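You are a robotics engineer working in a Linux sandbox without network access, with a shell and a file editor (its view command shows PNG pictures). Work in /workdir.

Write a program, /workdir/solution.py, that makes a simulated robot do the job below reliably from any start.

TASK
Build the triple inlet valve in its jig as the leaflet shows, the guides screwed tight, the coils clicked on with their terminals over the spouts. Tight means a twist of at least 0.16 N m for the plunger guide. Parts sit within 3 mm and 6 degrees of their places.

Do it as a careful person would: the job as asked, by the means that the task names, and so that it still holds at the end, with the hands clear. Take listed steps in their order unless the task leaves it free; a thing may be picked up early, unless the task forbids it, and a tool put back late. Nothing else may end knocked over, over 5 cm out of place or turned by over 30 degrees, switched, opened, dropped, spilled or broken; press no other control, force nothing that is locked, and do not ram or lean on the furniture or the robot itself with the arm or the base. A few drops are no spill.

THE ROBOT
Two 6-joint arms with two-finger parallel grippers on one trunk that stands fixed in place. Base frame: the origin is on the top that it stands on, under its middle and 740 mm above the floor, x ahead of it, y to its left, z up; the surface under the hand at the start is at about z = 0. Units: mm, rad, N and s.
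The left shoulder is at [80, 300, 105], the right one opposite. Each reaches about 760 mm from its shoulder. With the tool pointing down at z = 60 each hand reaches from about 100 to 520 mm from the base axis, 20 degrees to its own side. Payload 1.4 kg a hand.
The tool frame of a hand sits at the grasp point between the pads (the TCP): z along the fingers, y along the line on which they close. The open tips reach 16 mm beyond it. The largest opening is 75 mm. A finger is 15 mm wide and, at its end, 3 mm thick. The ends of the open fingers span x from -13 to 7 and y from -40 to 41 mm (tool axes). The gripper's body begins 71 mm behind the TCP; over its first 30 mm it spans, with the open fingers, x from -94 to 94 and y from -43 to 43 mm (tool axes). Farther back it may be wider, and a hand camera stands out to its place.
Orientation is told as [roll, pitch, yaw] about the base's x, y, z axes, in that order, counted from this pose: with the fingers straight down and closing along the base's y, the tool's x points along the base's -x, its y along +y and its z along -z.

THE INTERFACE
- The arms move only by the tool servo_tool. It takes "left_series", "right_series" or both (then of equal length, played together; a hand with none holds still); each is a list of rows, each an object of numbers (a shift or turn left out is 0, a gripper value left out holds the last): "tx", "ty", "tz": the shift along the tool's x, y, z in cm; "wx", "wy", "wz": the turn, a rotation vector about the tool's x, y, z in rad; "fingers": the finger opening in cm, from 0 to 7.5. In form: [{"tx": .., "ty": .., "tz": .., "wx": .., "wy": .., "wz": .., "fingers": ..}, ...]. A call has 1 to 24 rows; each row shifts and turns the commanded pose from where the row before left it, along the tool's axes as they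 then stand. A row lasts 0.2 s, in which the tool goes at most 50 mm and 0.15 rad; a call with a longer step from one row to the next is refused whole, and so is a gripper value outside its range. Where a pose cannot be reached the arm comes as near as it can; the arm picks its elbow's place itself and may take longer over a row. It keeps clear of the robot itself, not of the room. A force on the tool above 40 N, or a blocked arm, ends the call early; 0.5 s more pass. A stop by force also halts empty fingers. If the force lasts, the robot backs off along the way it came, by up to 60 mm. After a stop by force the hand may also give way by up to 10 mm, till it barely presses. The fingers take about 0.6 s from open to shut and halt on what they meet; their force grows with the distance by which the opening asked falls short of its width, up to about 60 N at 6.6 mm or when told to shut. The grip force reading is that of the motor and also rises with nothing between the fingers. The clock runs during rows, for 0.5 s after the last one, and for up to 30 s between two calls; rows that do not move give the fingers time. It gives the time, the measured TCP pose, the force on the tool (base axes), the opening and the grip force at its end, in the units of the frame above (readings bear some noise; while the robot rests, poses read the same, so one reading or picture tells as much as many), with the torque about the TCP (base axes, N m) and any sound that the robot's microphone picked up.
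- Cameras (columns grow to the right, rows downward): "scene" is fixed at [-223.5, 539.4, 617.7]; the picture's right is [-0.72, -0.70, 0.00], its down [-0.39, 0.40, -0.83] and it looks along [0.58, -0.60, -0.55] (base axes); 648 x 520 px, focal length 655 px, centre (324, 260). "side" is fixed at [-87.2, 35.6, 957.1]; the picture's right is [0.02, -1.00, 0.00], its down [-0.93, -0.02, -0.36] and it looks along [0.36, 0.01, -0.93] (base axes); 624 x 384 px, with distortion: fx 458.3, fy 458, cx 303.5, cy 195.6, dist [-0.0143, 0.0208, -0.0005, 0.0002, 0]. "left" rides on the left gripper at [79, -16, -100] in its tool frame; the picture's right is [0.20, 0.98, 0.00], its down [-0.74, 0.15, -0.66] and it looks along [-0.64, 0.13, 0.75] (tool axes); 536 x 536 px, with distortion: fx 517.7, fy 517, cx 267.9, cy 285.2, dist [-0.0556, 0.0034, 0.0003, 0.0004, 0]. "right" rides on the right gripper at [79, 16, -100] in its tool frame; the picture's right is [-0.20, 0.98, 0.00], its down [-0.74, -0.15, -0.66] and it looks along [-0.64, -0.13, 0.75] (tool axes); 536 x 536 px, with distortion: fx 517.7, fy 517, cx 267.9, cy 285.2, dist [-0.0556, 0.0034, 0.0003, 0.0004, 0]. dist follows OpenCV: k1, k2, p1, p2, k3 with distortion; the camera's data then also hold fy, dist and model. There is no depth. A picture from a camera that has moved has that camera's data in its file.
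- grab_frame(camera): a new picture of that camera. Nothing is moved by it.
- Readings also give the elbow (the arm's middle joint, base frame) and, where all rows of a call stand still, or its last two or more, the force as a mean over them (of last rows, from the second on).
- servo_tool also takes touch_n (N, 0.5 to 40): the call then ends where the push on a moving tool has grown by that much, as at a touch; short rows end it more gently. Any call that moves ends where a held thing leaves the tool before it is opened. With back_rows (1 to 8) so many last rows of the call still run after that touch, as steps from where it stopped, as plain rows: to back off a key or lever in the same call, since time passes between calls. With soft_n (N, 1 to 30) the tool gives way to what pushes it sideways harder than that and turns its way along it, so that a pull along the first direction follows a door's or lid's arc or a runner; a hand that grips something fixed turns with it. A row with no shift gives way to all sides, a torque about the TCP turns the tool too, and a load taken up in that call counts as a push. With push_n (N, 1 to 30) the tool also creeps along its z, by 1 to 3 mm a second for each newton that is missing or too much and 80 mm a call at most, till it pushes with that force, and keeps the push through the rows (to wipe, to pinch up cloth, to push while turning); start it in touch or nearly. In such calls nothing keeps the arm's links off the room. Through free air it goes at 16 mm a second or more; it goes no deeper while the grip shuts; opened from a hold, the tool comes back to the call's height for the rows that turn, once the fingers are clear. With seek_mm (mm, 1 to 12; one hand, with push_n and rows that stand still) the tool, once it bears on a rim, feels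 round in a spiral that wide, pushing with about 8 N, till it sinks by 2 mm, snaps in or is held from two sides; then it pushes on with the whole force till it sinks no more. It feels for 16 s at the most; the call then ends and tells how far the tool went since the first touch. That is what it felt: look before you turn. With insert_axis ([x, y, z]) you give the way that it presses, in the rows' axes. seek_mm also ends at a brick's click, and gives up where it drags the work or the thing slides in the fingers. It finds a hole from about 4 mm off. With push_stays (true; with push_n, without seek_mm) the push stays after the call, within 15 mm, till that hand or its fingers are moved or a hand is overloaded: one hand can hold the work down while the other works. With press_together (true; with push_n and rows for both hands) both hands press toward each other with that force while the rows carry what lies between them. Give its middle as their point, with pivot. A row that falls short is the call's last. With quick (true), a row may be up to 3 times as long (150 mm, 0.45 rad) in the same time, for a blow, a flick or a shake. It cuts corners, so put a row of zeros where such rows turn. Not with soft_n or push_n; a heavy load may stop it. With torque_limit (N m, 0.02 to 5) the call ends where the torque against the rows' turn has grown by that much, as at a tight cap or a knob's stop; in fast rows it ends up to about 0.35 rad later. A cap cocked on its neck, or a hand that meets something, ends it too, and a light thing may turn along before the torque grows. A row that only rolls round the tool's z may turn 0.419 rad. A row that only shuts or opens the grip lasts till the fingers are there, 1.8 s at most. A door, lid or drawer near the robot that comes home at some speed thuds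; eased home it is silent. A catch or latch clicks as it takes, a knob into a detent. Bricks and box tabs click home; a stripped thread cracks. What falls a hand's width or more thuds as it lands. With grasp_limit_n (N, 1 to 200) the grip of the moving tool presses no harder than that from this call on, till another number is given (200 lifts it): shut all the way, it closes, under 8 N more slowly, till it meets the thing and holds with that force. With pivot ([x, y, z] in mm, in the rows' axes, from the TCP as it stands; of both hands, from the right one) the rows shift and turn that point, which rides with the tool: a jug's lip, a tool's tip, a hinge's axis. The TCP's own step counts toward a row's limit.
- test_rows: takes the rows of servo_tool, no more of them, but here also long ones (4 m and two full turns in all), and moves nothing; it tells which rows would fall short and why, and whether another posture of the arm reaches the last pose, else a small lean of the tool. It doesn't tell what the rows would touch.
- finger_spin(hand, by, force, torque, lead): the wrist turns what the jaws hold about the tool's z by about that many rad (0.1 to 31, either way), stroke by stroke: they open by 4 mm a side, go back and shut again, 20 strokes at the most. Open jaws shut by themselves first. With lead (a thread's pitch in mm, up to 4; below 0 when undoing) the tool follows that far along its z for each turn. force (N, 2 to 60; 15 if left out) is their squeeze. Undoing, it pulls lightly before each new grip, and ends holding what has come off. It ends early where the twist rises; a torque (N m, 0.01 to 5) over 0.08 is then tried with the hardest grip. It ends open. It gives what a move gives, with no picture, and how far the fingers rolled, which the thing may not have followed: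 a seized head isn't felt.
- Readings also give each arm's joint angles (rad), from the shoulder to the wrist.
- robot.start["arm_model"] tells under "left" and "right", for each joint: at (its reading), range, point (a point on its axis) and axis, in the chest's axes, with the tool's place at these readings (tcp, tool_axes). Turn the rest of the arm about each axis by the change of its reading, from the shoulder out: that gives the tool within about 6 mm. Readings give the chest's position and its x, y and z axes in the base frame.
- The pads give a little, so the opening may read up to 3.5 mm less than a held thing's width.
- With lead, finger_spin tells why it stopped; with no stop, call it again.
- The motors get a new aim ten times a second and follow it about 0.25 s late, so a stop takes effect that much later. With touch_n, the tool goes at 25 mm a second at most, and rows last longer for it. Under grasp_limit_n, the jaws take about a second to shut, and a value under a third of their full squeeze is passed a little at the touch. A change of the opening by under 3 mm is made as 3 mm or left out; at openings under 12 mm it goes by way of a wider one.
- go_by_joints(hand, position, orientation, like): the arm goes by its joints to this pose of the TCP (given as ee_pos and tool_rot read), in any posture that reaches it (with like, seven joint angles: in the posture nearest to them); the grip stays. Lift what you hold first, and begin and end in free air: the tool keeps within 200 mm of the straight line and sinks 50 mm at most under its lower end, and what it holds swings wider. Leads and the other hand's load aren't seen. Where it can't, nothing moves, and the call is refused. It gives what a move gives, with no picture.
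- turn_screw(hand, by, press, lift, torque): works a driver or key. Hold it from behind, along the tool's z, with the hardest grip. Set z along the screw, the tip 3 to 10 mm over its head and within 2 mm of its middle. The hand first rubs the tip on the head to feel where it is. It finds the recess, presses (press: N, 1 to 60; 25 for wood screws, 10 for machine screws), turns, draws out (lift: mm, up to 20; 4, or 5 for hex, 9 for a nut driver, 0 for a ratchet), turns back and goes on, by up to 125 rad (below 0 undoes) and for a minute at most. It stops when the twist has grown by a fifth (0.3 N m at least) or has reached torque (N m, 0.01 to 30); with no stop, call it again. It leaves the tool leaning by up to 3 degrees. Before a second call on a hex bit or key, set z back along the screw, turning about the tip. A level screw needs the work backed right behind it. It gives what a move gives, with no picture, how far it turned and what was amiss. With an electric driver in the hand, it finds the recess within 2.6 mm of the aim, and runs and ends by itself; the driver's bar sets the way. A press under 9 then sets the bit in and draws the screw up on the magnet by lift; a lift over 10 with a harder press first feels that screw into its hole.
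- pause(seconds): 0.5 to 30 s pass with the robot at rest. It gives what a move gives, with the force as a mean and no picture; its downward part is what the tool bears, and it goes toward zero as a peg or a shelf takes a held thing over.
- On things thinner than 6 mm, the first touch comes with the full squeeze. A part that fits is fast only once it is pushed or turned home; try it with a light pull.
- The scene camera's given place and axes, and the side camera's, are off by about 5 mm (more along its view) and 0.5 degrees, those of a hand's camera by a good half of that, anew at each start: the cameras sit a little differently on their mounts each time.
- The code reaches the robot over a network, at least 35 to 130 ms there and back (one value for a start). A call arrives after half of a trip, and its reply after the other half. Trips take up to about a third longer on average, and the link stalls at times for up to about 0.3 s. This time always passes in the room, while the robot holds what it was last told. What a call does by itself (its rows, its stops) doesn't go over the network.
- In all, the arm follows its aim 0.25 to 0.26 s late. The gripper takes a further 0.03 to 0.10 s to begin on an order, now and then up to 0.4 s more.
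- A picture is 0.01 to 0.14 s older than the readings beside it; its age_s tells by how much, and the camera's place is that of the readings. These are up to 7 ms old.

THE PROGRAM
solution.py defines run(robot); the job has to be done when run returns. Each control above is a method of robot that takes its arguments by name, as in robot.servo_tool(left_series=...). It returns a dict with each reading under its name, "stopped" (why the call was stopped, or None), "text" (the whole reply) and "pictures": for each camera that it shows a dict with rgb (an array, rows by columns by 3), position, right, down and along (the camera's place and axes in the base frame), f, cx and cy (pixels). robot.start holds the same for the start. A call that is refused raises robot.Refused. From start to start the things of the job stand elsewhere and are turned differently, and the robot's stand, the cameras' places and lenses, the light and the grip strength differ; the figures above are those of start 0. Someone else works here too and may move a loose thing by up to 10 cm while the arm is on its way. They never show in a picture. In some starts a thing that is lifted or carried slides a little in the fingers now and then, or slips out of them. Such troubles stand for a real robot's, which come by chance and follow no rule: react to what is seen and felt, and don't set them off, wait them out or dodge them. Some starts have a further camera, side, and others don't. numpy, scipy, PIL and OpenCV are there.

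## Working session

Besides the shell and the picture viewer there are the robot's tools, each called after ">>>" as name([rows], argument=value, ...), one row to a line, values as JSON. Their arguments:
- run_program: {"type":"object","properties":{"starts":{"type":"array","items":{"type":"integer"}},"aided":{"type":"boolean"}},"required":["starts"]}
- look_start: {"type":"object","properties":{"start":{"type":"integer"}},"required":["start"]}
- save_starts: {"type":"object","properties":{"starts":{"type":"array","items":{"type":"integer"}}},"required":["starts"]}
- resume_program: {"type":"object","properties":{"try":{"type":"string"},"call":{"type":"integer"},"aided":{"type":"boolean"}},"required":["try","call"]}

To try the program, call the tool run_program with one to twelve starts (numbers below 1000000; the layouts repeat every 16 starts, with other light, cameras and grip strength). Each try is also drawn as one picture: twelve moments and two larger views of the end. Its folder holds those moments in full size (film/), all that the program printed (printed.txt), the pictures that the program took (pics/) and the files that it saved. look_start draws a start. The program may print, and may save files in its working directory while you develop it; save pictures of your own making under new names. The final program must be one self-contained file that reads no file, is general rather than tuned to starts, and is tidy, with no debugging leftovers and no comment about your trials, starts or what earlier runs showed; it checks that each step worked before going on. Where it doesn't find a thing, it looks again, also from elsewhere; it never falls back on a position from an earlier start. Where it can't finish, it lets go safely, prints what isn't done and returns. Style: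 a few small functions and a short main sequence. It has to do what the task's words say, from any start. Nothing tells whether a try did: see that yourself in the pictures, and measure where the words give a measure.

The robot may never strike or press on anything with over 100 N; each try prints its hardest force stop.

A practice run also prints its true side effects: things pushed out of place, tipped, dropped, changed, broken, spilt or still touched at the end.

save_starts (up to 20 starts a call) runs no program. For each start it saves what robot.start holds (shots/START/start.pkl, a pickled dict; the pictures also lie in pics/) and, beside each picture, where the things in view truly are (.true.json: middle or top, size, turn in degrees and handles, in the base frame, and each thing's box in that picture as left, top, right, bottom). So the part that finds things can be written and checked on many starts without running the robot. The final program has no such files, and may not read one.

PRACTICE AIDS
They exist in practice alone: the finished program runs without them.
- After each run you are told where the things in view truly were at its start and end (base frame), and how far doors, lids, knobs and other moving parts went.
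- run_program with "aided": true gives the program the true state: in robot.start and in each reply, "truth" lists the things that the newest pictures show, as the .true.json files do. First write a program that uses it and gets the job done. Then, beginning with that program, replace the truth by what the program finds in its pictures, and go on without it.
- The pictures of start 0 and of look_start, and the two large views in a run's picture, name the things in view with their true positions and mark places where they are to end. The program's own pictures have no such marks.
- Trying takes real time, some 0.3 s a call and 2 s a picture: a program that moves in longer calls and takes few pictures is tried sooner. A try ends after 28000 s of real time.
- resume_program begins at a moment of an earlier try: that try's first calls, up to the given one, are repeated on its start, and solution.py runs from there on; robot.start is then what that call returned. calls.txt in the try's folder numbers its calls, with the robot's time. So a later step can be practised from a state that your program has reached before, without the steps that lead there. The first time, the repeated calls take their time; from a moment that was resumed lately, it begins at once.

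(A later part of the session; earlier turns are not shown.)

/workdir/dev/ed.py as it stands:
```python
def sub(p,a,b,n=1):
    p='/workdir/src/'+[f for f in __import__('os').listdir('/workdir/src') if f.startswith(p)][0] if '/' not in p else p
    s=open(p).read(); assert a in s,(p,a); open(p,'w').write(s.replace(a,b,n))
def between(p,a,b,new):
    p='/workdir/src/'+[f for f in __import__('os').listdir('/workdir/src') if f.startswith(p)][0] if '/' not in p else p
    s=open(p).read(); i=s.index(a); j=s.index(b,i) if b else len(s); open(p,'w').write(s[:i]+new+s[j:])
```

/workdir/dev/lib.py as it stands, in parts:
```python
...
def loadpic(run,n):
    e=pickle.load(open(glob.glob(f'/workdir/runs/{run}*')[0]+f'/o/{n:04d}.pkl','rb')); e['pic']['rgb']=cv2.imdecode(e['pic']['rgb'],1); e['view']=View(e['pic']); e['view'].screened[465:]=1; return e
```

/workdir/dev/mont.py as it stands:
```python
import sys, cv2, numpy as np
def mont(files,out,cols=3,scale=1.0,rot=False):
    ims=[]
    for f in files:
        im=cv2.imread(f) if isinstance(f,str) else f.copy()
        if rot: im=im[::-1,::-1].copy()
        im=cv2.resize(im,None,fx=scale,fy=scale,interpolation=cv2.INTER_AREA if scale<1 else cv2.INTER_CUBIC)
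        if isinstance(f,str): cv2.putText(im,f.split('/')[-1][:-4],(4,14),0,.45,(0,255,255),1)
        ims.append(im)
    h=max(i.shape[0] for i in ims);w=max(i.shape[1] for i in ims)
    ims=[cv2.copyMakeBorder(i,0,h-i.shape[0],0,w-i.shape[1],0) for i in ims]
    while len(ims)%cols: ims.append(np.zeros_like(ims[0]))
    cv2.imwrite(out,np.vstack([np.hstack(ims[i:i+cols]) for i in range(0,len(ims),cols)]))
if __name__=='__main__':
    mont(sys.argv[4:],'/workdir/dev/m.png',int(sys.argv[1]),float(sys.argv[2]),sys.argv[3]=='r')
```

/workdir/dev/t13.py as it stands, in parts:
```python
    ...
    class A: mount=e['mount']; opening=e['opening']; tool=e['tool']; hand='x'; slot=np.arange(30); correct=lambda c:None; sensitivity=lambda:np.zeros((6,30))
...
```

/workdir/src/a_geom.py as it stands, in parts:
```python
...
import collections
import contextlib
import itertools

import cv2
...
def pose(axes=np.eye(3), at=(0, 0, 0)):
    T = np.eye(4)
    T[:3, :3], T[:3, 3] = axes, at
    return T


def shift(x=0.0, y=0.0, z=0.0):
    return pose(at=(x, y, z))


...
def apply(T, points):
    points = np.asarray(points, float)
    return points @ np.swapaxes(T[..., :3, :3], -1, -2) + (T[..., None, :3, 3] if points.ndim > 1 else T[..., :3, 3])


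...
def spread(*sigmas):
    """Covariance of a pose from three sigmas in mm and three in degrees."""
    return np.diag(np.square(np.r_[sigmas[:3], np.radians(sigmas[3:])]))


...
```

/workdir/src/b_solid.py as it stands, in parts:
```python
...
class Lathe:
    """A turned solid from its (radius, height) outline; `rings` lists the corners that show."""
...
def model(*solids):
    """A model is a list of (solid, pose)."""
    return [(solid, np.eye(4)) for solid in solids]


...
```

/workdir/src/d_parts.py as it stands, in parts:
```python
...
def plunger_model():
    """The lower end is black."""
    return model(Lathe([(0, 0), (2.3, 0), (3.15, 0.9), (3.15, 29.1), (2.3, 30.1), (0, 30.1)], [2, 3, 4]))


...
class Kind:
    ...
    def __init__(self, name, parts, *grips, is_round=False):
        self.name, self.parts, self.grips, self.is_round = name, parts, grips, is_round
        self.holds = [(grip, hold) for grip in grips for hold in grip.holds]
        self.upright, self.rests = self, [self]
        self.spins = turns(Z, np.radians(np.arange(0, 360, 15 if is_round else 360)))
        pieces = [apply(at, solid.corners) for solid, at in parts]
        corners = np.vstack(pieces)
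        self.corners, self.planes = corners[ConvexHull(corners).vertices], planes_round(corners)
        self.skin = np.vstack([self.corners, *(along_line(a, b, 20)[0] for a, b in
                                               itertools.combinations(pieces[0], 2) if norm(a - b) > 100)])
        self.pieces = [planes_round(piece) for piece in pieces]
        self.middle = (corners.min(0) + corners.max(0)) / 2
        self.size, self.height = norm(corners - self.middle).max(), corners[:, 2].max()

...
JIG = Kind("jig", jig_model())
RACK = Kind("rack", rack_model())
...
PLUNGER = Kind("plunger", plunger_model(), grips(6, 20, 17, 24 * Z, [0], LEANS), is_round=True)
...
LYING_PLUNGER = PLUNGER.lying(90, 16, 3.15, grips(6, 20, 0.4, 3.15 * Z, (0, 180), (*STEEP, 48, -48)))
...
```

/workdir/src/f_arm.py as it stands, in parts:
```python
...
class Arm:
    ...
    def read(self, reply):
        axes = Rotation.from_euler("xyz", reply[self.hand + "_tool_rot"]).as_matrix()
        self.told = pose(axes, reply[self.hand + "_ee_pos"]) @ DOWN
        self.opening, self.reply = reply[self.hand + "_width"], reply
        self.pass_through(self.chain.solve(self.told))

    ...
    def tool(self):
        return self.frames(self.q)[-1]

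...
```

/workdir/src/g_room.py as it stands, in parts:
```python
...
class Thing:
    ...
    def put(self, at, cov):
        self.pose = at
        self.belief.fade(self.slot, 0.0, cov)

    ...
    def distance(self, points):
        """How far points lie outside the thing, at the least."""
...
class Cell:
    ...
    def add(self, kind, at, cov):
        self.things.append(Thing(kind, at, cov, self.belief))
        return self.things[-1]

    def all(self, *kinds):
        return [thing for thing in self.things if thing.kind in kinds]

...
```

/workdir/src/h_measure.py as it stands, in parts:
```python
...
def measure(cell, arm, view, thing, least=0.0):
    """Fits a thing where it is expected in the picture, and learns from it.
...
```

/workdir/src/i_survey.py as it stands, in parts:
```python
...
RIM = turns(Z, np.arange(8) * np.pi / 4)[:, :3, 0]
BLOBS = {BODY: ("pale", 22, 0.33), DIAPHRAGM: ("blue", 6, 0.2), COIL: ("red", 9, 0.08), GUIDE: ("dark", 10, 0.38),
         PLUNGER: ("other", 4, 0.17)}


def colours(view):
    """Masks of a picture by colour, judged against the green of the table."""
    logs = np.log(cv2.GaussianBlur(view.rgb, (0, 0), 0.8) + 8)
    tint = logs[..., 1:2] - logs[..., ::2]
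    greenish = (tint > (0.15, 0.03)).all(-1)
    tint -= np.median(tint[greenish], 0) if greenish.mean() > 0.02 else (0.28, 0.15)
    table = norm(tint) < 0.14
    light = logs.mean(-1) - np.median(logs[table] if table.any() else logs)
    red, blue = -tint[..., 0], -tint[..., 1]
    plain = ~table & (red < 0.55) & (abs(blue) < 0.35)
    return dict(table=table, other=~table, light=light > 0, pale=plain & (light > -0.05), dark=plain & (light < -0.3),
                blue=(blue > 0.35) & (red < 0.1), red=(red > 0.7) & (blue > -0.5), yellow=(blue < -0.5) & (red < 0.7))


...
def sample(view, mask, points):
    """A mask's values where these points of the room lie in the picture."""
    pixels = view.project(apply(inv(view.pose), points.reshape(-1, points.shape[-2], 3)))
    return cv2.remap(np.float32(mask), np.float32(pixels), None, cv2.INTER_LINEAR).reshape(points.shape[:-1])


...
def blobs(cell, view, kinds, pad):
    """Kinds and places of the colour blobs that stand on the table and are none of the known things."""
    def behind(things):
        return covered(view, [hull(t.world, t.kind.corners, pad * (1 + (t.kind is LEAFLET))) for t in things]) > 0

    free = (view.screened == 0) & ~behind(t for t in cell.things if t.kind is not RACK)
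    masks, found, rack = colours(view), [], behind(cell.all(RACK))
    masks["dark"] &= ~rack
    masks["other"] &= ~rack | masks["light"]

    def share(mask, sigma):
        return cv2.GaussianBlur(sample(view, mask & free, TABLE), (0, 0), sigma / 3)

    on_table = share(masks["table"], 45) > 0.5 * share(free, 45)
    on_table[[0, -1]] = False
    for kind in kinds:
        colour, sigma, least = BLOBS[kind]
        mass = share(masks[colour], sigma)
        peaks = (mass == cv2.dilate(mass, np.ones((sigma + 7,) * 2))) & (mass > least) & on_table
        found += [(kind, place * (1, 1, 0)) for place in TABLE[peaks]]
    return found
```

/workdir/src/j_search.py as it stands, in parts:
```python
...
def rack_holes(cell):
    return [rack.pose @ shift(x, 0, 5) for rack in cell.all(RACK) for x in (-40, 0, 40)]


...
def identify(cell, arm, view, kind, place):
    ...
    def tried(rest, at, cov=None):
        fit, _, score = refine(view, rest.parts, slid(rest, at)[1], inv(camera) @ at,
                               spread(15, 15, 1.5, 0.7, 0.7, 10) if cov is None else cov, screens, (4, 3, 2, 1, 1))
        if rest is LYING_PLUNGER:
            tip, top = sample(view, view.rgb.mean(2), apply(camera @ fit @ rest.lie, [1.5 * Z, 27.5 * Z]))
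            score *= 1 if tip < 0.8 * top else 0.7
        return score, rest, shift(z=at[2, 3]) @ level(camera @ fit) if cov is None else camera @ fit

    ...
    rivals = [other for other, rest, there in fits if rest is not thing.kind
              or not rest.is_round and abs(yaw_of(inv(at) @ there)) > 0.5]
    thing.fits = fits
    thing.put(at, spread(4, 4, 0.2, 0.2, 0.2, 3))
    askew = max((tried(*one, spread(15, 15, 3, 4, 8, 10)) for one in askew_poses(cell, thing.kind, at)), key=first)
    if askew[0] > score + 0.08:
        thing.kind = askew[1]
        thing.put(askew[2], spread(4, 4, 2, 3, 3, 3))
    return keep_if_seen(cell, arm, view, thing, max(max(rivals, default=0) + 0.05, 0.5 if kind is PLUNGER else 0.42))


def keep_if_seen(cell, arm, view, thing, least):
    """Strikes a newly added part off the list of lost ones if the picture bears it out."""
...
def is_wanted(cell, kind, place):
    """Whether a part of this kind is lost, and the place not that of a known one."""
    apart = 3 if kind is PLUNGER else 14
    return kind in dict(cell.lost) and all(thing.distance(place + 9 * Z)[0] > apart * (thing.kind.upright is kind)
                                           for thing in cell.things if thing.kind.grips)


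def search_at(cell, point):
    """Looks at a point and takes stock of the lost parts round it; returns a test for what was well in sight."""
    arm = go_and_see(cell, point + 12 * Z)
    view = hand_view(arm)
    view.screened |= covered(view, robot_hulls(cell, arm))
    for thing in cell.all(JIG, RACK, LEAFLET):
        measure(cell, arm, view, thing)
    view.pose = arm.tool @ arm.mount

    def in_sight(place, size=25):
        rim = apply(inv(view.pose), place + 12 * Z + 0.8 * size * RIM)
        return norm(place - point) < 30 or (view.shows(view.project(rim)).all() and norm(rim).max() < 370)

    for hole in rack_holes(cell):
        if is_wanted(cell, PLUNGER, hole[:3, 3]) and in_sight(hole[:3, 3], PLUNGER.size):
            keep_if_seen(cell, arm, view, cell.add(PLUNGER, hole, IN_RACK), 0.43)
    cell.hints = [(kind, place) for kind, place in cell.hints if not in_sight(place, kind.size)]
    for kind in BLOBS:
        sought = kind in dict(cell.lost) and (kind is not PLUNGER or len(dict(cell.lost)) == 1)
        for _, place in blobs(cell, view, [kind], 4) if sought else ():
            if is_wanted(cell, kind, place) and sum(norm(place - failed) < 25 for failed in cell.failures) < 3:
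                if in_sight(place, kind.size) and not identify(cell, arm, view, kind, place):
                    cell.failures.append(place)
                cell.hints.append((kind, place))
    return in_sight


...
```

```bash
cd /workdir && cat dev/t13.py; echo ------; cat dev/x_log.py; echo ------; cat dev/x_full.py; echo -----; cat dev/x_droptest.py; echo ----; cat dev/sum.sh; cat dev/ed.py
```

```text
exec(open('/workdir/dev/lib.py').read())
import re
# offline identify on drop pictures
def world_from(run,n,start):
    e=loadpic(run,n); st=pickle.load(open(f'/workdir/shots/{start}/start.pkl','rb')) if False else None
    class A: mount=e['mount']; opening=e['opening']; tool=e['tool']; hand='x'; slot=np.arange(30); correct=lambda c:None; sensitivity=lambda:np.zeros((6,30))
    c=Cell.__new__(Cell); c.belief=Belief(); c.things=[]; c.belief.add(A,np.eye(30)*1e-9); c.lost=[]; v=e['view']; v.pose=A.tool@A.mount
    v.screened|=covered(v,[hull(A.tool@at,s.corners,1.5) for s,at in fingers_model(A.opening)])
    return c,A,v
ims=[]
for run,n,rack in (('033_start1',241,(265,-115)),('033_start12',248,(315,-265)),('033_start13',233,(315,-215)),('033_start7',225,(315,-215)),('033_start7',203,(315,-215))):
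    c,A,v=world_from(run,n,0); r=c.add(RACK,shift(*rack),spread(5,5,1,.5,.5,1.5)); ok=measure(c,A,v,r); print(run,'rack',ok,round(r.fit[1],2))
    c.lost=[(PLUNGER,np.zeros(3))]*3
    for h in rack_holes(c):
        t=c.add(PLUNGER,h,IN_RACK); t.fit=[0,0]; print('  hole',keep_if_seen(c,A,v,t,.43),round(t.fit[1],2),end='')
    print()
    for _,p in blobs(c,v,[PLUNGER],4):
        if is_wanted(c,PLUNGER,p) and norm(p[:2]-rack)<75:
            k=len(c.belief.owners); t0=time.time(); ok=identify(c,A,v,PLUNGER,p); t=c.belief.owners[k]
            print('  ',p,ok,f'{time.time()-t0:.1f}s',t.middle,PLUNGER.rests.index(t.kind),'tilt',np.degrees(np.arccos(t.pose[2,2])).round(),round(t.fit[1],2),sorted({f'{s:.2f}@{PLUNGER.rests.index(k)}:{np.degrees(yaw_of(a)):.0f}z{a[2,3]:.0f}' for s,k,a in t.fits})[::-1][:4])
    im=np.uint8(255*(v.rgb[:,:,::-1]/255).clip(0,1)**.7); im=cv2.resize(im,None,fx=2,fy=2,interpolation=cv2.INTER_CUBIC)
    for t in c.things[1:]:
        for p in v.outline(t.parts,inv(v.pose)@t.pose,gap=4)[1]: cv2.circle(im,tuple(np.int32((p*2+.5)*16)),13,(255,0,255),-1,cv2.LINE_AA,4)
    ims.append(im[::-1,::-1][460:1060,340:740])
mont(ims,'/workdir/dev/m.png',5,.9)
------
import pickle,time,os,traceback
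np.set_printoptions(suppress=True,precision=2,linewidth=200)
_f=open('log.txt','w'); _t0=time.time(); _S=dict(n=0,pic=0,truth=None,clock=0,depth=0); os.makedirs('o',exist_ok=True)
def note(*a): print(f"[{_S['n']:4d} {time.time()-_t0:5.0f}s]"+' '*_S['depth'],*a,file=_f,flush=True)
def six(v): return '('+' '.join(f'{x:.1f}' for x in np.r_[v[:3],np.degrees(v[3:])])+')'
class Spy:
    def __init__(s,r): s.r=r; s.start=r.start; s.Refused=r.Refused
    def __getattr__(s,k):
        def f(**a):
            r=getattr(s.r,k)(**a); _S['n']+=1
            if r.get('truth'): _S['truth']=r['truth']
            if k=='grab_frame': _S['raw']=r['pictures'][a['camera']]
            else:
                extra=[l for l in r['text'].split('\n') if not l.startswith(('left_','right_','chest','clock','truth')) and l.strip() and 'joints allow' not in l]
                if r.get('stopped') or extra: note('   >>',k,{x:y for x,y in a.items() if 'series' not in x},r.get('stopped'),' | '.join(extra)[:330])
            return r
        return f
_measure=measure
def measure(cell,arm,view,thing,*a,**k):
    thing.fit=None; ok=_measure(cell,arm,view,thing,*a,**k)
    if not hasattr(view,'im'):
        view.im=cv2.resize(np.uint8(255*(view.rgb[:,:,::-1]/255).clip(0,1)**.7),None,fx=1.5,fy=1.5,interpolation=cv2.INTER_CUBIC); view.n=_S['n']; view.keep=[]
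    if thing.fit:
        fit,score,ch,doubt,m,scr=thing.fit
        note(f"  see {thing.kind.name[:9]}{'*' if thing.holder else ''} {'ok' if ok else 'NO'} s={score:.2f} {'WIDE' if doubt else ''}",six(ch))
        for p in view.outline(thing.parts,fit,scr,gap=4)[1]: cv2.circle(view.im,tuple(np.int32((p*1.5+.25)*16)),13,(255,0,255) if ok else (0,0,255),-1,cv2.LINE_AA,4)
        view.keep.append((thing.kind.name,thing.kind.upright.rests.index(thing.kind),bool(thing.holder),fit,score,ok))
        cv2.imwrite(f'o/{view.n:04d}.jpg',view.im[::-1,::-1],[1,88])
        pickle.dump(dict(pic={**_S['raw'],'rgb':cv2.imencode('.jpg',_S['raw']['rgb'],[1,95])[1]},fits=view.keep,mount=arm.mount,opening=arm.opening,hand=arm.hand,tool=arm.tool),open(f'o/{view.n:04d}.pkl','wb'))
    else: note('  see',thing.kind.name,'out of view')
    return ok
_settle=Arm.settle
def _s(self,goal,*a,**k):
    n=_S['n']; e=lambda:six(np.r_[apply(self.tool,k.get('point',(0,0,16)))-apply(goal,k.get('point',(0,0,16))),as_step(self.tool@inv(goal))[3:]]); e0=e()
    r=_settle(self,goal,*a,**k); note('  settle',e0,'->',e(),_S['n']-n); return r
Arm.settle=_s
_glide=Arm.glide
def _g(self,goal,*a,**k):
    r=_glide(self,goal,*a,**k); note('  glide',goal[:3,3].round(0),'err',six(np.r_[self.tool[:3,3]-goal[:3,3],as_step(self.tool@inv(goal))[3:]]),'F',self.reply[self.hand+'_force']); return r
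Arm.glide=_g
_sf=Arm.set_fingers
def _sf2(self,o,*a,**k):
    p=self.tool[:3,3]; r=_sf(self,o,*a,**k); note('  fingers',o,'->',self.opening,self.reply[self.hand+'_grip_force'],'crept',self.tool[:3,3]-p); return r
Arm.set_fingers=_sf2
def _d(x):
    if isinstance(x,Thing): return f'{x.kind.name}@{x.middle.round(0)}'
    if isinstance(x,Arm): return x.hand
    if isinstance(x,(str,int,float)): return str(x)[:12]
    if isinstance(x,np.ndarray) and x.shape==(6,): return str(x)
    return ''
def traced(name):
    f=globals()[name]
    def g(*a,**k):
        note(name,*filter(None,map(_d,a))); _S['depth']+=1
        try: return f(*a,**k)
        except Trouble as e: note('!! TROUBLE in',name,':',e); raise
        finally: _S['depth']-=1
    globals()[name]=g
def truth_things(cell):
    T={}
    for t in cell.robot.start['truth']: T[(t['name'],*t['centre'])]=t
    pl=np.array([t['centre'] for t in T.values() if t['name']=='plunger']); c=pl.mean(0)
    cell.add(JIG,shift(c[0]-10,c[1]+165),np.eye(6)*1e-10); cell.add(RACK,shift(c[0],c[1]),spread(5,5,.1,.1,.1,2))
    for t in T.values():
        P=shift(*t['centre'][:2])@turn(Z*(t['yaw']+90)*DEG); n=t['name']
        if n=='leaflet': cell.add(LEAFLET,P,ON_TABLE)
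        elif n=='plunger': cell.add(PLUNGER,P@shift(z=5),spread(5,5,.3,1,1,1))
        elif n=='plunger guide': cell.add(LYING_GUIDE,P@turn(Z*-90*DEG)@shift(-17.5),ON_TABLE)
        elif n=='coil': cell.add(COIL,P@shift(7),ON_TABLE)
        elif n=='diaphragm': cell.add(DIAPHRAGM,P,ON_TABLE)
        else: cell.add(BODY,P@shift(1),ON_TABLE)
def say_truth(cell,*names):
    for cam in ('side',): cell.robot.grab_frame(camera=cam)
    j=cell.all(JIG)[0].pose[:3,3]
    note('TRUTH',[(t['name'],t['centre'],t['yaw'],t['tilt']) for t in _S['truth'] if t['name'] in names and abs(t['centre'][0]-j[0])<40 and abs(t['centre'][1]-j[1])<90])
import io,base64,zlib
_names={id(v):k for k,v in list(globals().items()) if isinstance(v,(Kind,type)) and (isinstance(v,Kind) or k in('Cell','Arm','Thing','Belief','Chain'))}
_names.update({id(g):f'{k}.grips[{i}]' for k,v in list(globals().items()) if isinstance(v,Kind) for i,g in enumerate(v.grips)})
class _P(pickle.Pickler):
    def persistent_id(s,o): return 'robot' if isinstance(o,Spy) else _names.get(id(o))
def checkpoint(cell,tag):
    for t in cell.belief.owners: t.fit=t.fits=None
    for a in cell.arms: a.reply={k:v for k,v in a.reply.items() if k!='pictures'}
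    try: _P(open(f'state_{_S["n"]}.pkl','wb')).dump(cell); note('CHECKPOINT',tag)
    except Exception as e: note('no checkpoint',e)
def restore(robot,text,n):
    spy=Spy(robot); _S['n']=n
    class U(pickle.Unpickler):
        def persistent_load(s,k): return spy if k=='robot' else eval(k,globals())
    return U(io.BytesIO(zlib.decompress(base64.b64decode(text)))).load()
------
for n in 'survey calibrate find_parts search_at'.split(): traced(n)
_id=identify
def identify(cell,arm,view,kind,place):
    n=len(cell.belief.owners); t0=time.time(); r=_id(cell,arm,view,kind,place); t=cell.belief.owners[n]; cam=arm.tool@arm.mount
    note('identify',kind.name,place.round(),r,f'{time.time()-t0:.1f}s',sorted({f'{s:.2f}@{kind.rests.index(k)}:{np.degrees(yaw_of(a)):.0f}' for s,k,a in t.fits})[::-1]); return r
def report(cell):
    T={}
    for t in cell.robot.start['truth']: T[(t['name'],*t['centre'])]=t
    for th in cell.things:
        c=[t for t in T.values() if t['name']==th.kind.name]
        if not c: note('REPORT',th.kind.name,th.middle.round(),round(np.degrees(yaw_of(th.pose)),1)); continue
        t=min(c,key=lambda t:norm(th.middle-t['centre'])); note('REPORT',th.kind.name,th.middle.round(),(th.middle-t['centre']).round(),'' if th.kind.is_round else round((np.degrees(yaw_of(th.pose))-t['yaw']-(0 if th.kind is LYING_GUIDE else 90)+180)%360-180))

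for n in 'reach_for close_on pick let_go set_down fetch stand_up insert screw_on tighten click rack_up confirm free_hands put_away comb_table'.split(): traced(n)
_off=offset_from
def offset_from(thing,seat):
    r=_off(thing,seat)
    if sys._getframe(1).f_code.co_name in('insert','confirm','screw_on'): note('   offset',(thing.world-seat)[:3,3],f'yaw {np.degrees(yaw_of(inv(seat)@thing.world)):.1f}')
    return r
import sys
_swing=swing
def swing(arm,guide,angles,*a,**k):
    r=_swing(arm,guide,angles,*a,**k); note('   swing',np.degrees(angles[[0,-1]]).round(),r,'tq',arm.reply[arm.hand+'_torque'],'F',arm.reply[arm.hand+'_force'],arm.opening); return r
_persist=persist
def persist(cell,action,arguments):
    note('STEP',action.__name__,arguments); _S['cell']=cell; checkpoint(cell,action.__name__); r=_persist(cell,action,arguments); return r
_run=run
def run(robot):
  global Cell,survey,STEPS
  try:
    if RESUME:
        cell=restore(robot,*RESUME); Cell=lambda r:cell; survey=lambda c:None; STEPS=STEPS[getattr(cell,'stepno',0):]; _run(cell.robot)
    else: _run(Spy(robot))
  except Exception: note(traceback.format_exc()); print('CRASH')
  note('END')
_p2=persist
def persist(cell,action,arguments):
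    cell.stepno=getattr(cell,'stepno',0); r=_p2(cell,action,arguments); cell.stepno+=1; return r
_follow=Arm.follow
def _fo(self,path,*a,**k):
    q=self.q; r=_follow(self,path,*a,**k)
    if not r and 'out of reach' in self.reply['text']: note('FOLLOW failed',q,'->',np.array(path),'at',self.q,self.reply[self.hand+'_joint angles'])
    return r
Arm.follow=_fo
-----
def run(robot):
  try:
    cell=Cell(Spy(robot)); survey(cell); find_parts(cell); rng=np.random.default_rng(int(abs(robot.start['left_ee_pos'][0]*10+robot.start['right_ee_pos'][2]*1000)))
    for t in cell.all(DIAPHRAGM)+cell.all(COIL)+cell.all(BODY)+cell.all(PLUNGER):
        try:
            c=grip_costs(cell,t,[t.pose]); _,side,which,spin=best(c); arm=cell.arms[side]; grip,hold=t.kind.holds[which]; hold=t.kind.spins[spin]@hold
            if np.isinf(c.min()): continue
            reach_for(cell,arm,t,grip,hold); close_on(cell,arm,t,hold); h=rng.uniform(18,45); note('DROP',t.kind.name,t.middle,h)
            arm.glide(shift(z=h)@arm.tool,9); arm.set_fingers(grip.width+2.5); arm.set_fingers(75); rise(arm,50)
            a=go_and_see(cell,t.middle*(1,1,0)+10*Z,(190,230)); look(cell,a,t)
        except Trouble as e: note('fail',e)
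  except Exception: note(traceback.format_exc()); print('CRASH')
----
#!/bin/bash
for d in /workdir/runs/$1*; do echo "== $(basename $d) $(grep -c STEP $d/log.txt) steps, $(tail -1 $d/log.txt | cut -c1-14) $(head -c 200 $d/printed.txt)"; awk '/STEP/{s=$0; sub(/.*STEP /,"",s)} /TROUBLE/{m=$0; sub(/.* : /,"",m); if(m!=last||$2!=ln) print substr($0,1,13),s,"::",m; last=m; ln=$2} />>/&&!/torque grew/&&!/heard: snap *$/{m=$0; sub(/.*>> /,"",m); print substr($0,1,13),s,">>",substr(m,1,170)}' $d/log.txt | head -${2:-14}; grep -A40 Traceback $d/log.txt | tail -5; done
def sub(p,a,b,n=1):
    p='/workdir/src/'+[f for f in __import__('os').listdir('/workdir/src') if f.startswith(p)][0] if '/' not in p else p
    s=open(p).read(); assert a in s,(p,a); open(p,'w').write(s.replace(a,b,n))
def between(p,a,b,new):
    p='/workdir/src/'+[f for f in __import__('os').listdir('/workdir/src') if f.startswith(p)][0] if '/' not in p else p
    s=open(p).read(); i=s.index(a); j=s.index(b,i) if b else len(s); open(p,'w').write(s[:i]+new+s[j:])
```

```bash
cd /workdir && cat dev/lib.py | head -40; python3 dev/t13.py 2>&1 | cut -c1-200
```

```text
import pickle,glob,sys,json,time
for _f in sorted(glob.glob('/workdir/src/[a-z]_*.py')): exec(compile(open(_f).read(),_f,'exec'))
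sys.path.insert(0,'/workdir/dev')
from mont import mont
np.set_printoptions(suppress=True,precision=2,linewidth=170)
def draw(view,parts,T,screens=(),zoom=2,crop=True,size=530,label=''):
    P,px,n,J=view.outline(parts,T,screens,gap=3)
    im=np.uint8(255*(view.rgb[:,:,::-1]/255).clip(0,1)**.7)
    if crop and len(px):
        lo,hi=px.min(0)-15,px.max(0)+15; c=(lo+hi)/2; w=max(hi-lo)
    else: c=np.array(im.shape[1::-1])/2; w=max(im.shape)
    s=size/w; M=np.array([[-s,0,size/2+s*c[0]],[0,-s,size/2+s*c[1]]])
    im=cv2.warpAffine(im,M,(size,size),flags=cv2.INTER_CUBIC)
    for p in px@M[:,:2].T+M[:,2]: cv2.circle(im,tuple(np.int32(p*16)),14,(255,0,255),-1,cv2.LINE_AA,4)
    cv2.putText(im,label,(4,16),0,.55,(0,255,255),1)
    return im
def tool(r,h): return pose(Rotation.from_euler('xyz',r[h+'_tool_rot']).as_matrix(),r[h+'_ee_pos'])@DOWN
def bundle(build,params,items,free,rounds=(3,2,1.5,1,1,1,1),sig=2.0):
    """items: dict(view,T,prior,cov,screens)"""
    p0=dict(params)
    for width in rounds:
        parts=build(params); alts=[build({**params,k:params[k]+1e-4}) for k in free]
        n=len(free); H=np.eye(n)/sig**2; g=np.array([(p0[k]-params[k]) for k in free])/sig**2; keep=[]; sc=[]
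        for it in items:
            v,T=it['view'],it['T']; eye=inv(T)[:3,3]; gap=4*np.linalg.norm(eye)/v.K[0,0]
            P,W,sh=visible_edges(parts,eye,gap,placed(inv(T),it.get('screens',())))
            sh=sh[v.shows(v.project(apply(T,P[sh])))]
            px,nr,J=v.linearise(P[sh],W[sh],T)
            S=[]
            for a in alts:
                Q=np.vstack([apply(at,E[0]) for s,at in a for E in s.edges(apply(inv(at),eye),gap)])
                d=np.sum((Q[sh]-P[sh])*J[:,:3],1)/1e-4 if Q.shape==P.shape else np.zeros(len(sh))
                S.append(np.where(abs(d)<50,d,0))
            S=np.array(S).T
            o,s=v.edge_peaks(px,nr,int(3*width+2)); t,w=match(o,s,np.zeros(len(px)),width)
            it['score']=np.mean((s*np.exp(-.5*o**2)).max(1)); sc.append(it['score'])
            w=w/(2*width)**2; known=np.linalg.inv(it['cov']); off=as_step(inv(it['prior'])@T)
            A=(J.T*w)@J+known; B=(J.T*w)@S; a=(J.T*w)@t-known@off; Ai=np.linalg.inv(A)
            H+=(S.T*w)@S-B.T@Ai@B; g+=(S.T*w)@t-B.T@Ai@a; keep.append((Ai,B,a))
        d=np.linalg.solve(H,g)
033_start1 rack False 0.5
  hole False 0  hole False 0.17  hole True 0.59
   [ 264. -129.    0.] True 0.7s [ 264.76 -125.95   19.  ] 1 tilt 0.0 0.62 ['0.61@1:-90z16', '0.56@1:-95z0', '0.51@1:-90z0', '0.47@1:-84z0']
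   [ 267. -129.    0.] True 0.6s [ 264.74 -125.95   19.  ] 1 tilt 0.0 0.61 ['0.61@1:-90z16', '0.55@1:-90z16', '0.45@1:90z16', '0.43@1:90z16']
033_start12 rack True 0.7
  hole False 0  hole True 0.61  hole False 0.14
   [ 357. -231.    0.] True 0.4s [ 366.43 -221.29    3.15] 1 tilt 0.0 0.53 ['0.53@1:-97z0', '0.52@1:-93z0', '0.44@1:88z0', '0.42@1:84z0']
033_start13 rack False 0.49
  hole False 0.05  hole False 0.06  hole False 0.09
   [ 294. -243.    0.] True 0.6s [ 266.56 -219.83   25.14] 0 tilt 21.0 0.8 ['0.20@0:0z0', '0.00@1:8z0', '0.00@1:16z0', '0.00@1:-179z0']
   [ 294. -222.    0.] True 0.8s [ 295.24 -223.93   18.89] 1 tilt 3.0 0.6 ['0.45@1:171z16', '0.38@1:-3z16', '0.38@1:-2z16', '0.38@1:-177z16']
   [ 300. -153.    0.] True 0.4s [ 297.27 -160.1     3.15] 1 tilt 0.0 0.59 ['0.42@1:-2z0', '0.41@1:-3z0', '0.41@1:-2z0', '0.39@1:-3z0']
033_start7 rack True 0.59
  hole False 0  hole True 0.54  hole False 0.07
033_start7 rack True 0.67
  hole False 0.43  hole True 0.69  hole False 0
   [ 276. -219.    0.] True 0.6s [ 274.   -220.53   25.08] 0 tilt 10.0 0.88 ['0.54@0:-0z0', '0.48@0:0z16', '0.36@1:47z16', '0.33@1:41z16']
```

View /workdir/dev/m.png

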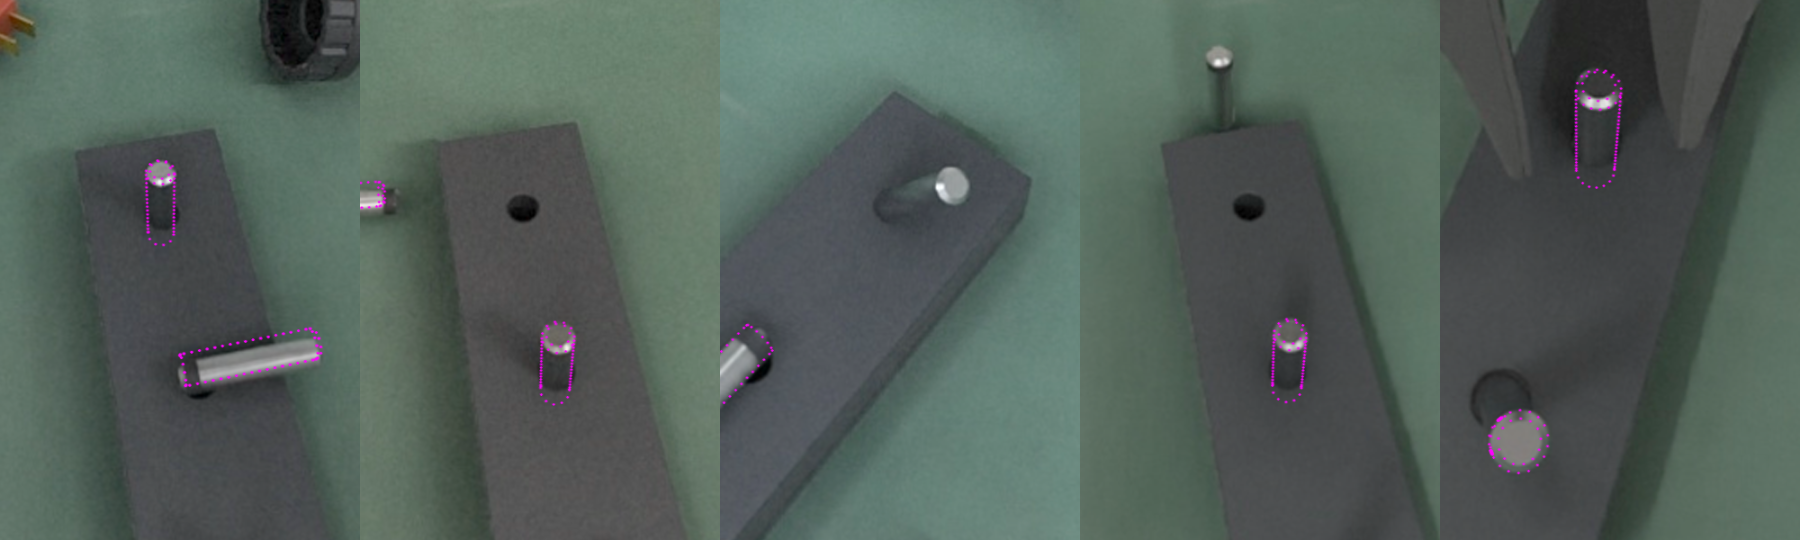

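```bash
cd /workdir && cat > dev/t14.py <<'E'
exec(open('/workdir/dev/lib.py').read())
ims=[]
for run,n,(u,v) in (('033_start1',241,(250,365)),('033_start12',248,(340,200)),('033_start13',233,(700,360))):
    e=loadpic(run,n); im=np.uint8(255*(e['view'].rgb[:,:,::-1]/255).clip(0,1)**.6)[::-1,::-1]
    k={'033_start1':0,'033_start12':360,'033_start13':720}[run]
    x=int(((u-k)/.9+340)/2); y=int((v/.9+460)/2)
    ims.append(cv2.resize(im[y-45:y+45,x-55:x+55],None,fx=5,fy=5,interpolation=cv2.INTER_CUBIC))
mont(ims,'/workdir/dev/m.png',3,1)
E
python3 dev/t14.py; grep -n "def loadpic" -A8 dev/lib.py
```

```text
49:def loadpic(run,n):
50-    e=pickle.load(open(glob.glob(f'/workdir/runs/{run}*')[0]+f'/o/{n:04d}.pkl','rb')); e['pic']['rgb']=cv2.imdecode(e['pic']['rgb'],1); e['view']=View(e['pic']); e['view'].screened[465:]=1; return e
```

View /workdir/dev/m.png

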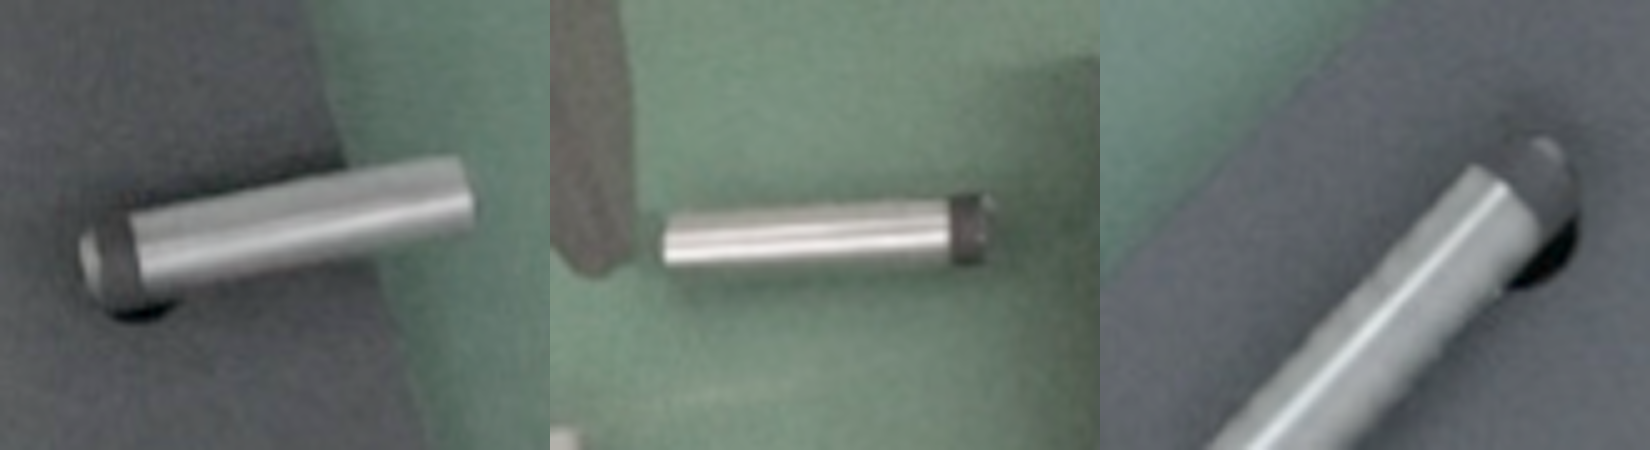

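```bash
cd /workdir && python3 - <<'E'
exec(open('/workdir/dev/ed.py').read())
sub('d_','''    return model(Lathe([(0, 0), (2.3, 0), (3.15, 0.9), (3.15, 29.1), (2.3, 30.1), (0, 30.1)], [2, 3, 4]))''',
'''    return model(Lathe([(0, 0), (2.3, 0), (3.15, 0.9), (3.15, 4.1), (3.15, 29.1), (2.3, 30.1), (0, 30.1)], [2, 3, 4, 5]))''')
sub('d_','"""The lower end is black."""','"""The lower end has a black band."""')
sub('j_','[1.5 * Z, 27.5 * Z]','[2.5 * Z, 27.5 * Z]')
sub('j_','''    apart = 3 if kind is PLUNGER else 14
    return kind in dict(cell.lost) and all(thing.distance(place + 9 * Z)[0] > apart * (thing.kind.upright is kind)
                                           for thing in cell.things if thing.kind.grips)''',
'''    apart, over = 6 if kind is PLUNGER else 14, place * (1, 1, 0) + np.outer((4, 12, 20), Z)
    return kind in dict(cell.lost) and all(thing.distance(over).min() > apart * (thing.kind.upright is kind)
                                           for thing in cell.things if thing.kind.grips)''')
sub('i_','PLUNGER: ("other", 4, 0.17)','PLUNGER: ("other", 4, 0.11)')
sub('j_','''    for kind in BLOBS:
        sought = kind in dict(cell.lost) and (kind is not PLUNGER or len(dict(cell.lost)) == 1)
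        for _, place in blobs(cell, view, [kind], 4) if sought else ():
            if is_wanted''','''    for kind in BLOBS:
        sought = kind in dict(cell.lost) and (kind is not PLUNGER or len(dict(cell.lost)) == 1)
        holes = [hole[:3, 3] for hole in rack_holes(cell) if kind is PLUNGER and in_sight(hole[:3, 3])]
        for place in holes + [place for _, place in blobs(cell, view, [kind], 4)] if sought else ():
            if is_wanted''')
s=open('dev/t13.py').read()
s=s.replace("for _,p in blobs(c,v,[PLUNGER],4):","for p in [h[:3,3] for h in rack_holes(c)]+[p for _,p in blobs(c,v,[PLUNGER],4)]:")
s=s.replace("r=c.add(RACK,shift(*rack),spread(5,5,1,.5,.5,1.5)); ok=measure(c,A,v,r);","r=c.add(RACK,shift(*rack),spread(8,8,3,1.5,1.5,2.5)); measure(c,A,v,r,.1); r.put(r.pose,spread(2,2,2,1,1,1)); ok=measure(c,A,v,r); j=c.add(JIG,r.pose@shift(-10,165),spread(1,1,1,.3,.3,.3)); v.pose=A.tool@A.mount;")
s=s.replace("for t in c.things[1:]:","for t in c.things:").replace("im[::-1,::-1][460:1060,340:740]","im[::-1,::-1][260:1060,240:840]").replace(",5,.9)",",5,.6)")
open('dev/t13.py','w').write(s)
E
sed -i 's/^LEAST_SCORE = .*/&/' src/h_measure.py; sed -i 's/^ims=\[\]/ims=[]; LEAST_SCORE[RACK]=.3/' dev/t13.py; python3 dev/t13.py 2>&1 | cut -c1-170
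```

```text
033_start1 rack True 0.5
  hole False 0  hole False 0.22  hole True 0.58
   [ 222.53 -114.51    6.83] False 0.6s [ 228.19 -122.65   19.  ] 1 tilt 0.0 0.14 ['0.14@1:10z16', '0.14@1:-47z16', '0.08@1:131z16', '0.07@1:-171z16']
   [ 262.53 -114.7     6.56] True 0.7s [ 264.73 -125.84   19.  ] 1 tilt 0.0 0.56 ['0.56@1:-90z16', '0.48@1:-96z16', '0.38@1:90z16', '0.32@0:0z0']
033_start12 rack True 0.71
  hole False 0  hole True 0.6  hole False 0.14
   [ 266.01 -267.64    5.54] False 0.6s [ 280.56 -246.93   18.7 ] 1 tilt 11.0 0.38 ['0.25@1:9z16', '0.21@1:36z16', '0.19@1:-179z16', '0.18@1:14z16']
   [ 346.   -268.99    5.49] True 0.6s [ 339.76 -267.27   24.67] 0 tilt 25.0 0.67 ['0.44@0:0z0', '0.26@1:-92z16', '0.22@0:0z16', '0.21@1:-56z16']
   [ 357. -231.    0.] False 0.4s [ 361.54 -225.06    3.15] 1 tilt 0.0 0.55 ['0.56@1:88z0', '0.56@1:83z0', '0.54@1:88z0', '0.53@1:-95z0']
033_start13 rack True 0.58
  hole True 0.71  hole False 0.2  hole False 0.13
   [ 305.98 -225.3     5.73] True 0.7s [ 266.44 -231.46   30.63] 0 tilt 15.0 0.76 ['0.56@1:177z16', '0.51@1:-3z16', '0.48@1:-3z16', '0.43@1:171z16']
   [ 345.95 -226.88    5.48] True 0.6s [ 351.34 -236.57   26.68] 0 tilt 33.0 0.82 ['0.46@0:-0z0', '0.29@1:-28z16', '0.24@0:0z16', '0.21@1:148z16']
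033_start7 rack True 0.6
  hole False 0  hole True 0.55  hole False 0.07
   [ 279.6  -215.6     5.35] False 0.5s [ 289.97 -230.86   27.33] 0 tilt 22.0 0.34 ['0.17@1:-35z16', '0.16@1:-51z16', '0.16@1:-50z16', '0.13@1:119z16']
   [ 359.6  -216.12    5.38] True 0.6s [ 354.14 -214.31   24.7 ] 0 tilt 27.0 0.73 ['0.42@0:-0z0', '0.23@1:89z16', '0.20@1:175z16', '0.18@1:137z16']
033_start7 rack True 0.68
  hole True 0.44  hole True 0.69  hole False 0
   [ 359.1  -216.07    4.83] False 0.5s [ 371.16 -214.06   19.  ] 1 tilt 0.0 0.45 ['0.31@1:73z16', '0.26@1:80z16', '0.23@1:94z16', '0.18@1:99z16']
```

View /workdir/dev/m.png

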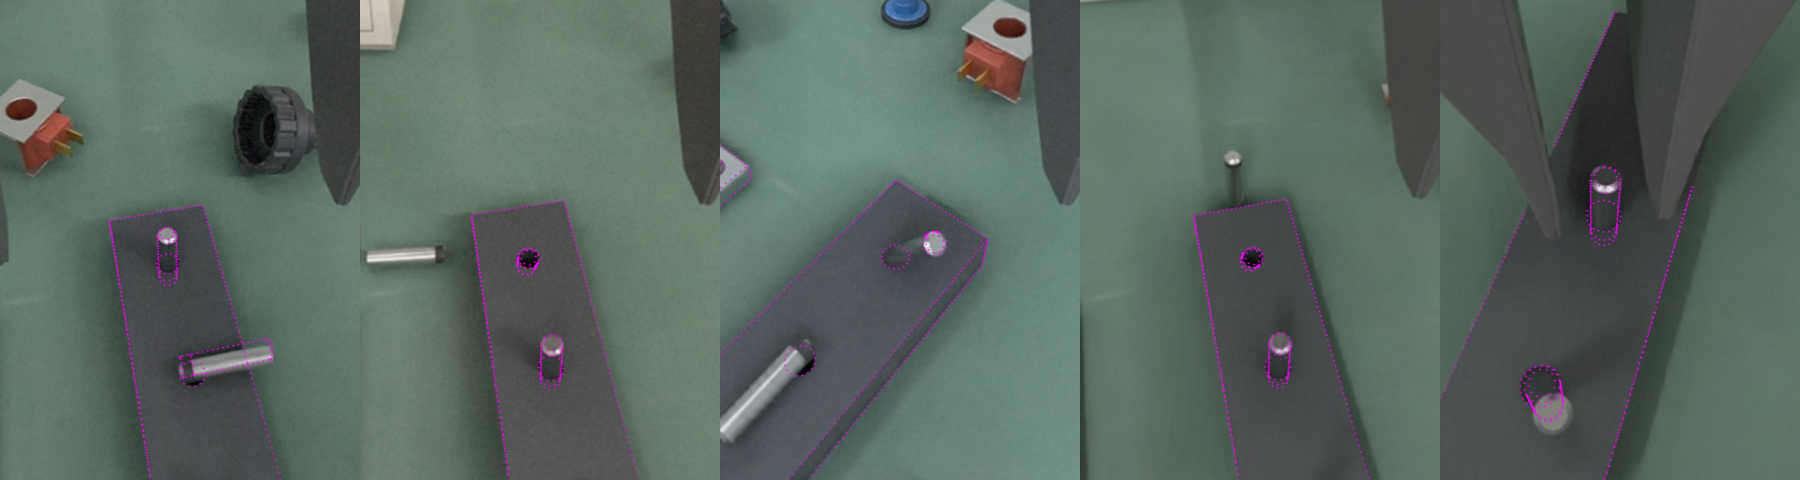

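```bash
cd /workdir && python3 - <<'E'
exec(open('/workdir/dev/ed.py').read())
sub('a_','import contextlib\n','import contextlib\nimport functools\n')
sub('i_','def colours(view):','@functools.lru_cache(maxsize=16)\ndef colours(view):')
sub('i_','''    masks, found, rack = colours(view), [], behind(cell.all(RACK))
    masks["dark"] &= ~rack
    masks["other"] &= ~rack | masks["light"]
''','''    masks, found, rack = colours(view), [], behind(cell.all(RACK))
    masks = dict(masks, dark=masks["dark"] & ~rack, other=masks["other"] & (~rack | masks["light"]))
''')
sub('d_','self.upright, self.rests = self, [self]','self.upright, self.lie, self.rests = self, np.eye(4), [self]')
sub('j_','''def identify(cell''','''def suits_plunger(view, at):
    """Whether the picture gleams where a plunger would have its head, and is no lighter at its black band."""
    band, beyond = sample(view, view.rgb.mean(2), apply(at, [2.5 * Z, 31.7 * Z]))
    return band < 1.3 * beyond and sample(view, colours(view)["light"], apply(at, 2 * RIM + 29.5 * Z)).max() > 0.5


def identify(cell''')
between('j_','        if rest is LYING_PLUNGER:','        return score, rest','''        score *= kind is not PLUNGER or suits_plunger(view, camera @ fit @ rest.lie)
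''')
sub('j_','''    return keep_if_seen(cell, arm, view, thing, max(max(rivals, default=0) + 0.05, 0.5 if kind is PLUNGER else 0.42))
''','''    least = max(max(rivals, default=0) + 0.05, 0.5 if kind is PLUNGER else 0.42)
    return keep_if_seen(cell, arm, view, thing, least if max(score, askew[0]) > 0.2 else np.inf)
''')
E
sed -i 's/if is_wanted(c,PLUNGER,p) and norm(p\[:2\]-rack)<75/if is_wanted(c,PLUNGER,p) and norm(p[:2]-rack)<95/' dev/t13.py; python3 dev/t13.py 2>&1 | cut -c1-170
```

```text
033_start1 rack True 0.5
  hole False 0  hole False 0.22  hole True 0.58
Traceback (most recent call last):
  File "/workdir/dev/t13.py", line 20, in <module>
    print('  ',p,ok,f'{time.time()-t0:.1f}s',t.middle,PLUNGER.rests.index(t.kind),'tilt',np.degrees(np.arccos(t.pose[2,2])).round(),round(t.fit[1],2),sorted({f'{s:.2f}@{P
                                                                                                                                          ^^^^^
AttributeError: 'Thing' object has no attribute 'fit'. Did you mean: 'fits'?
```

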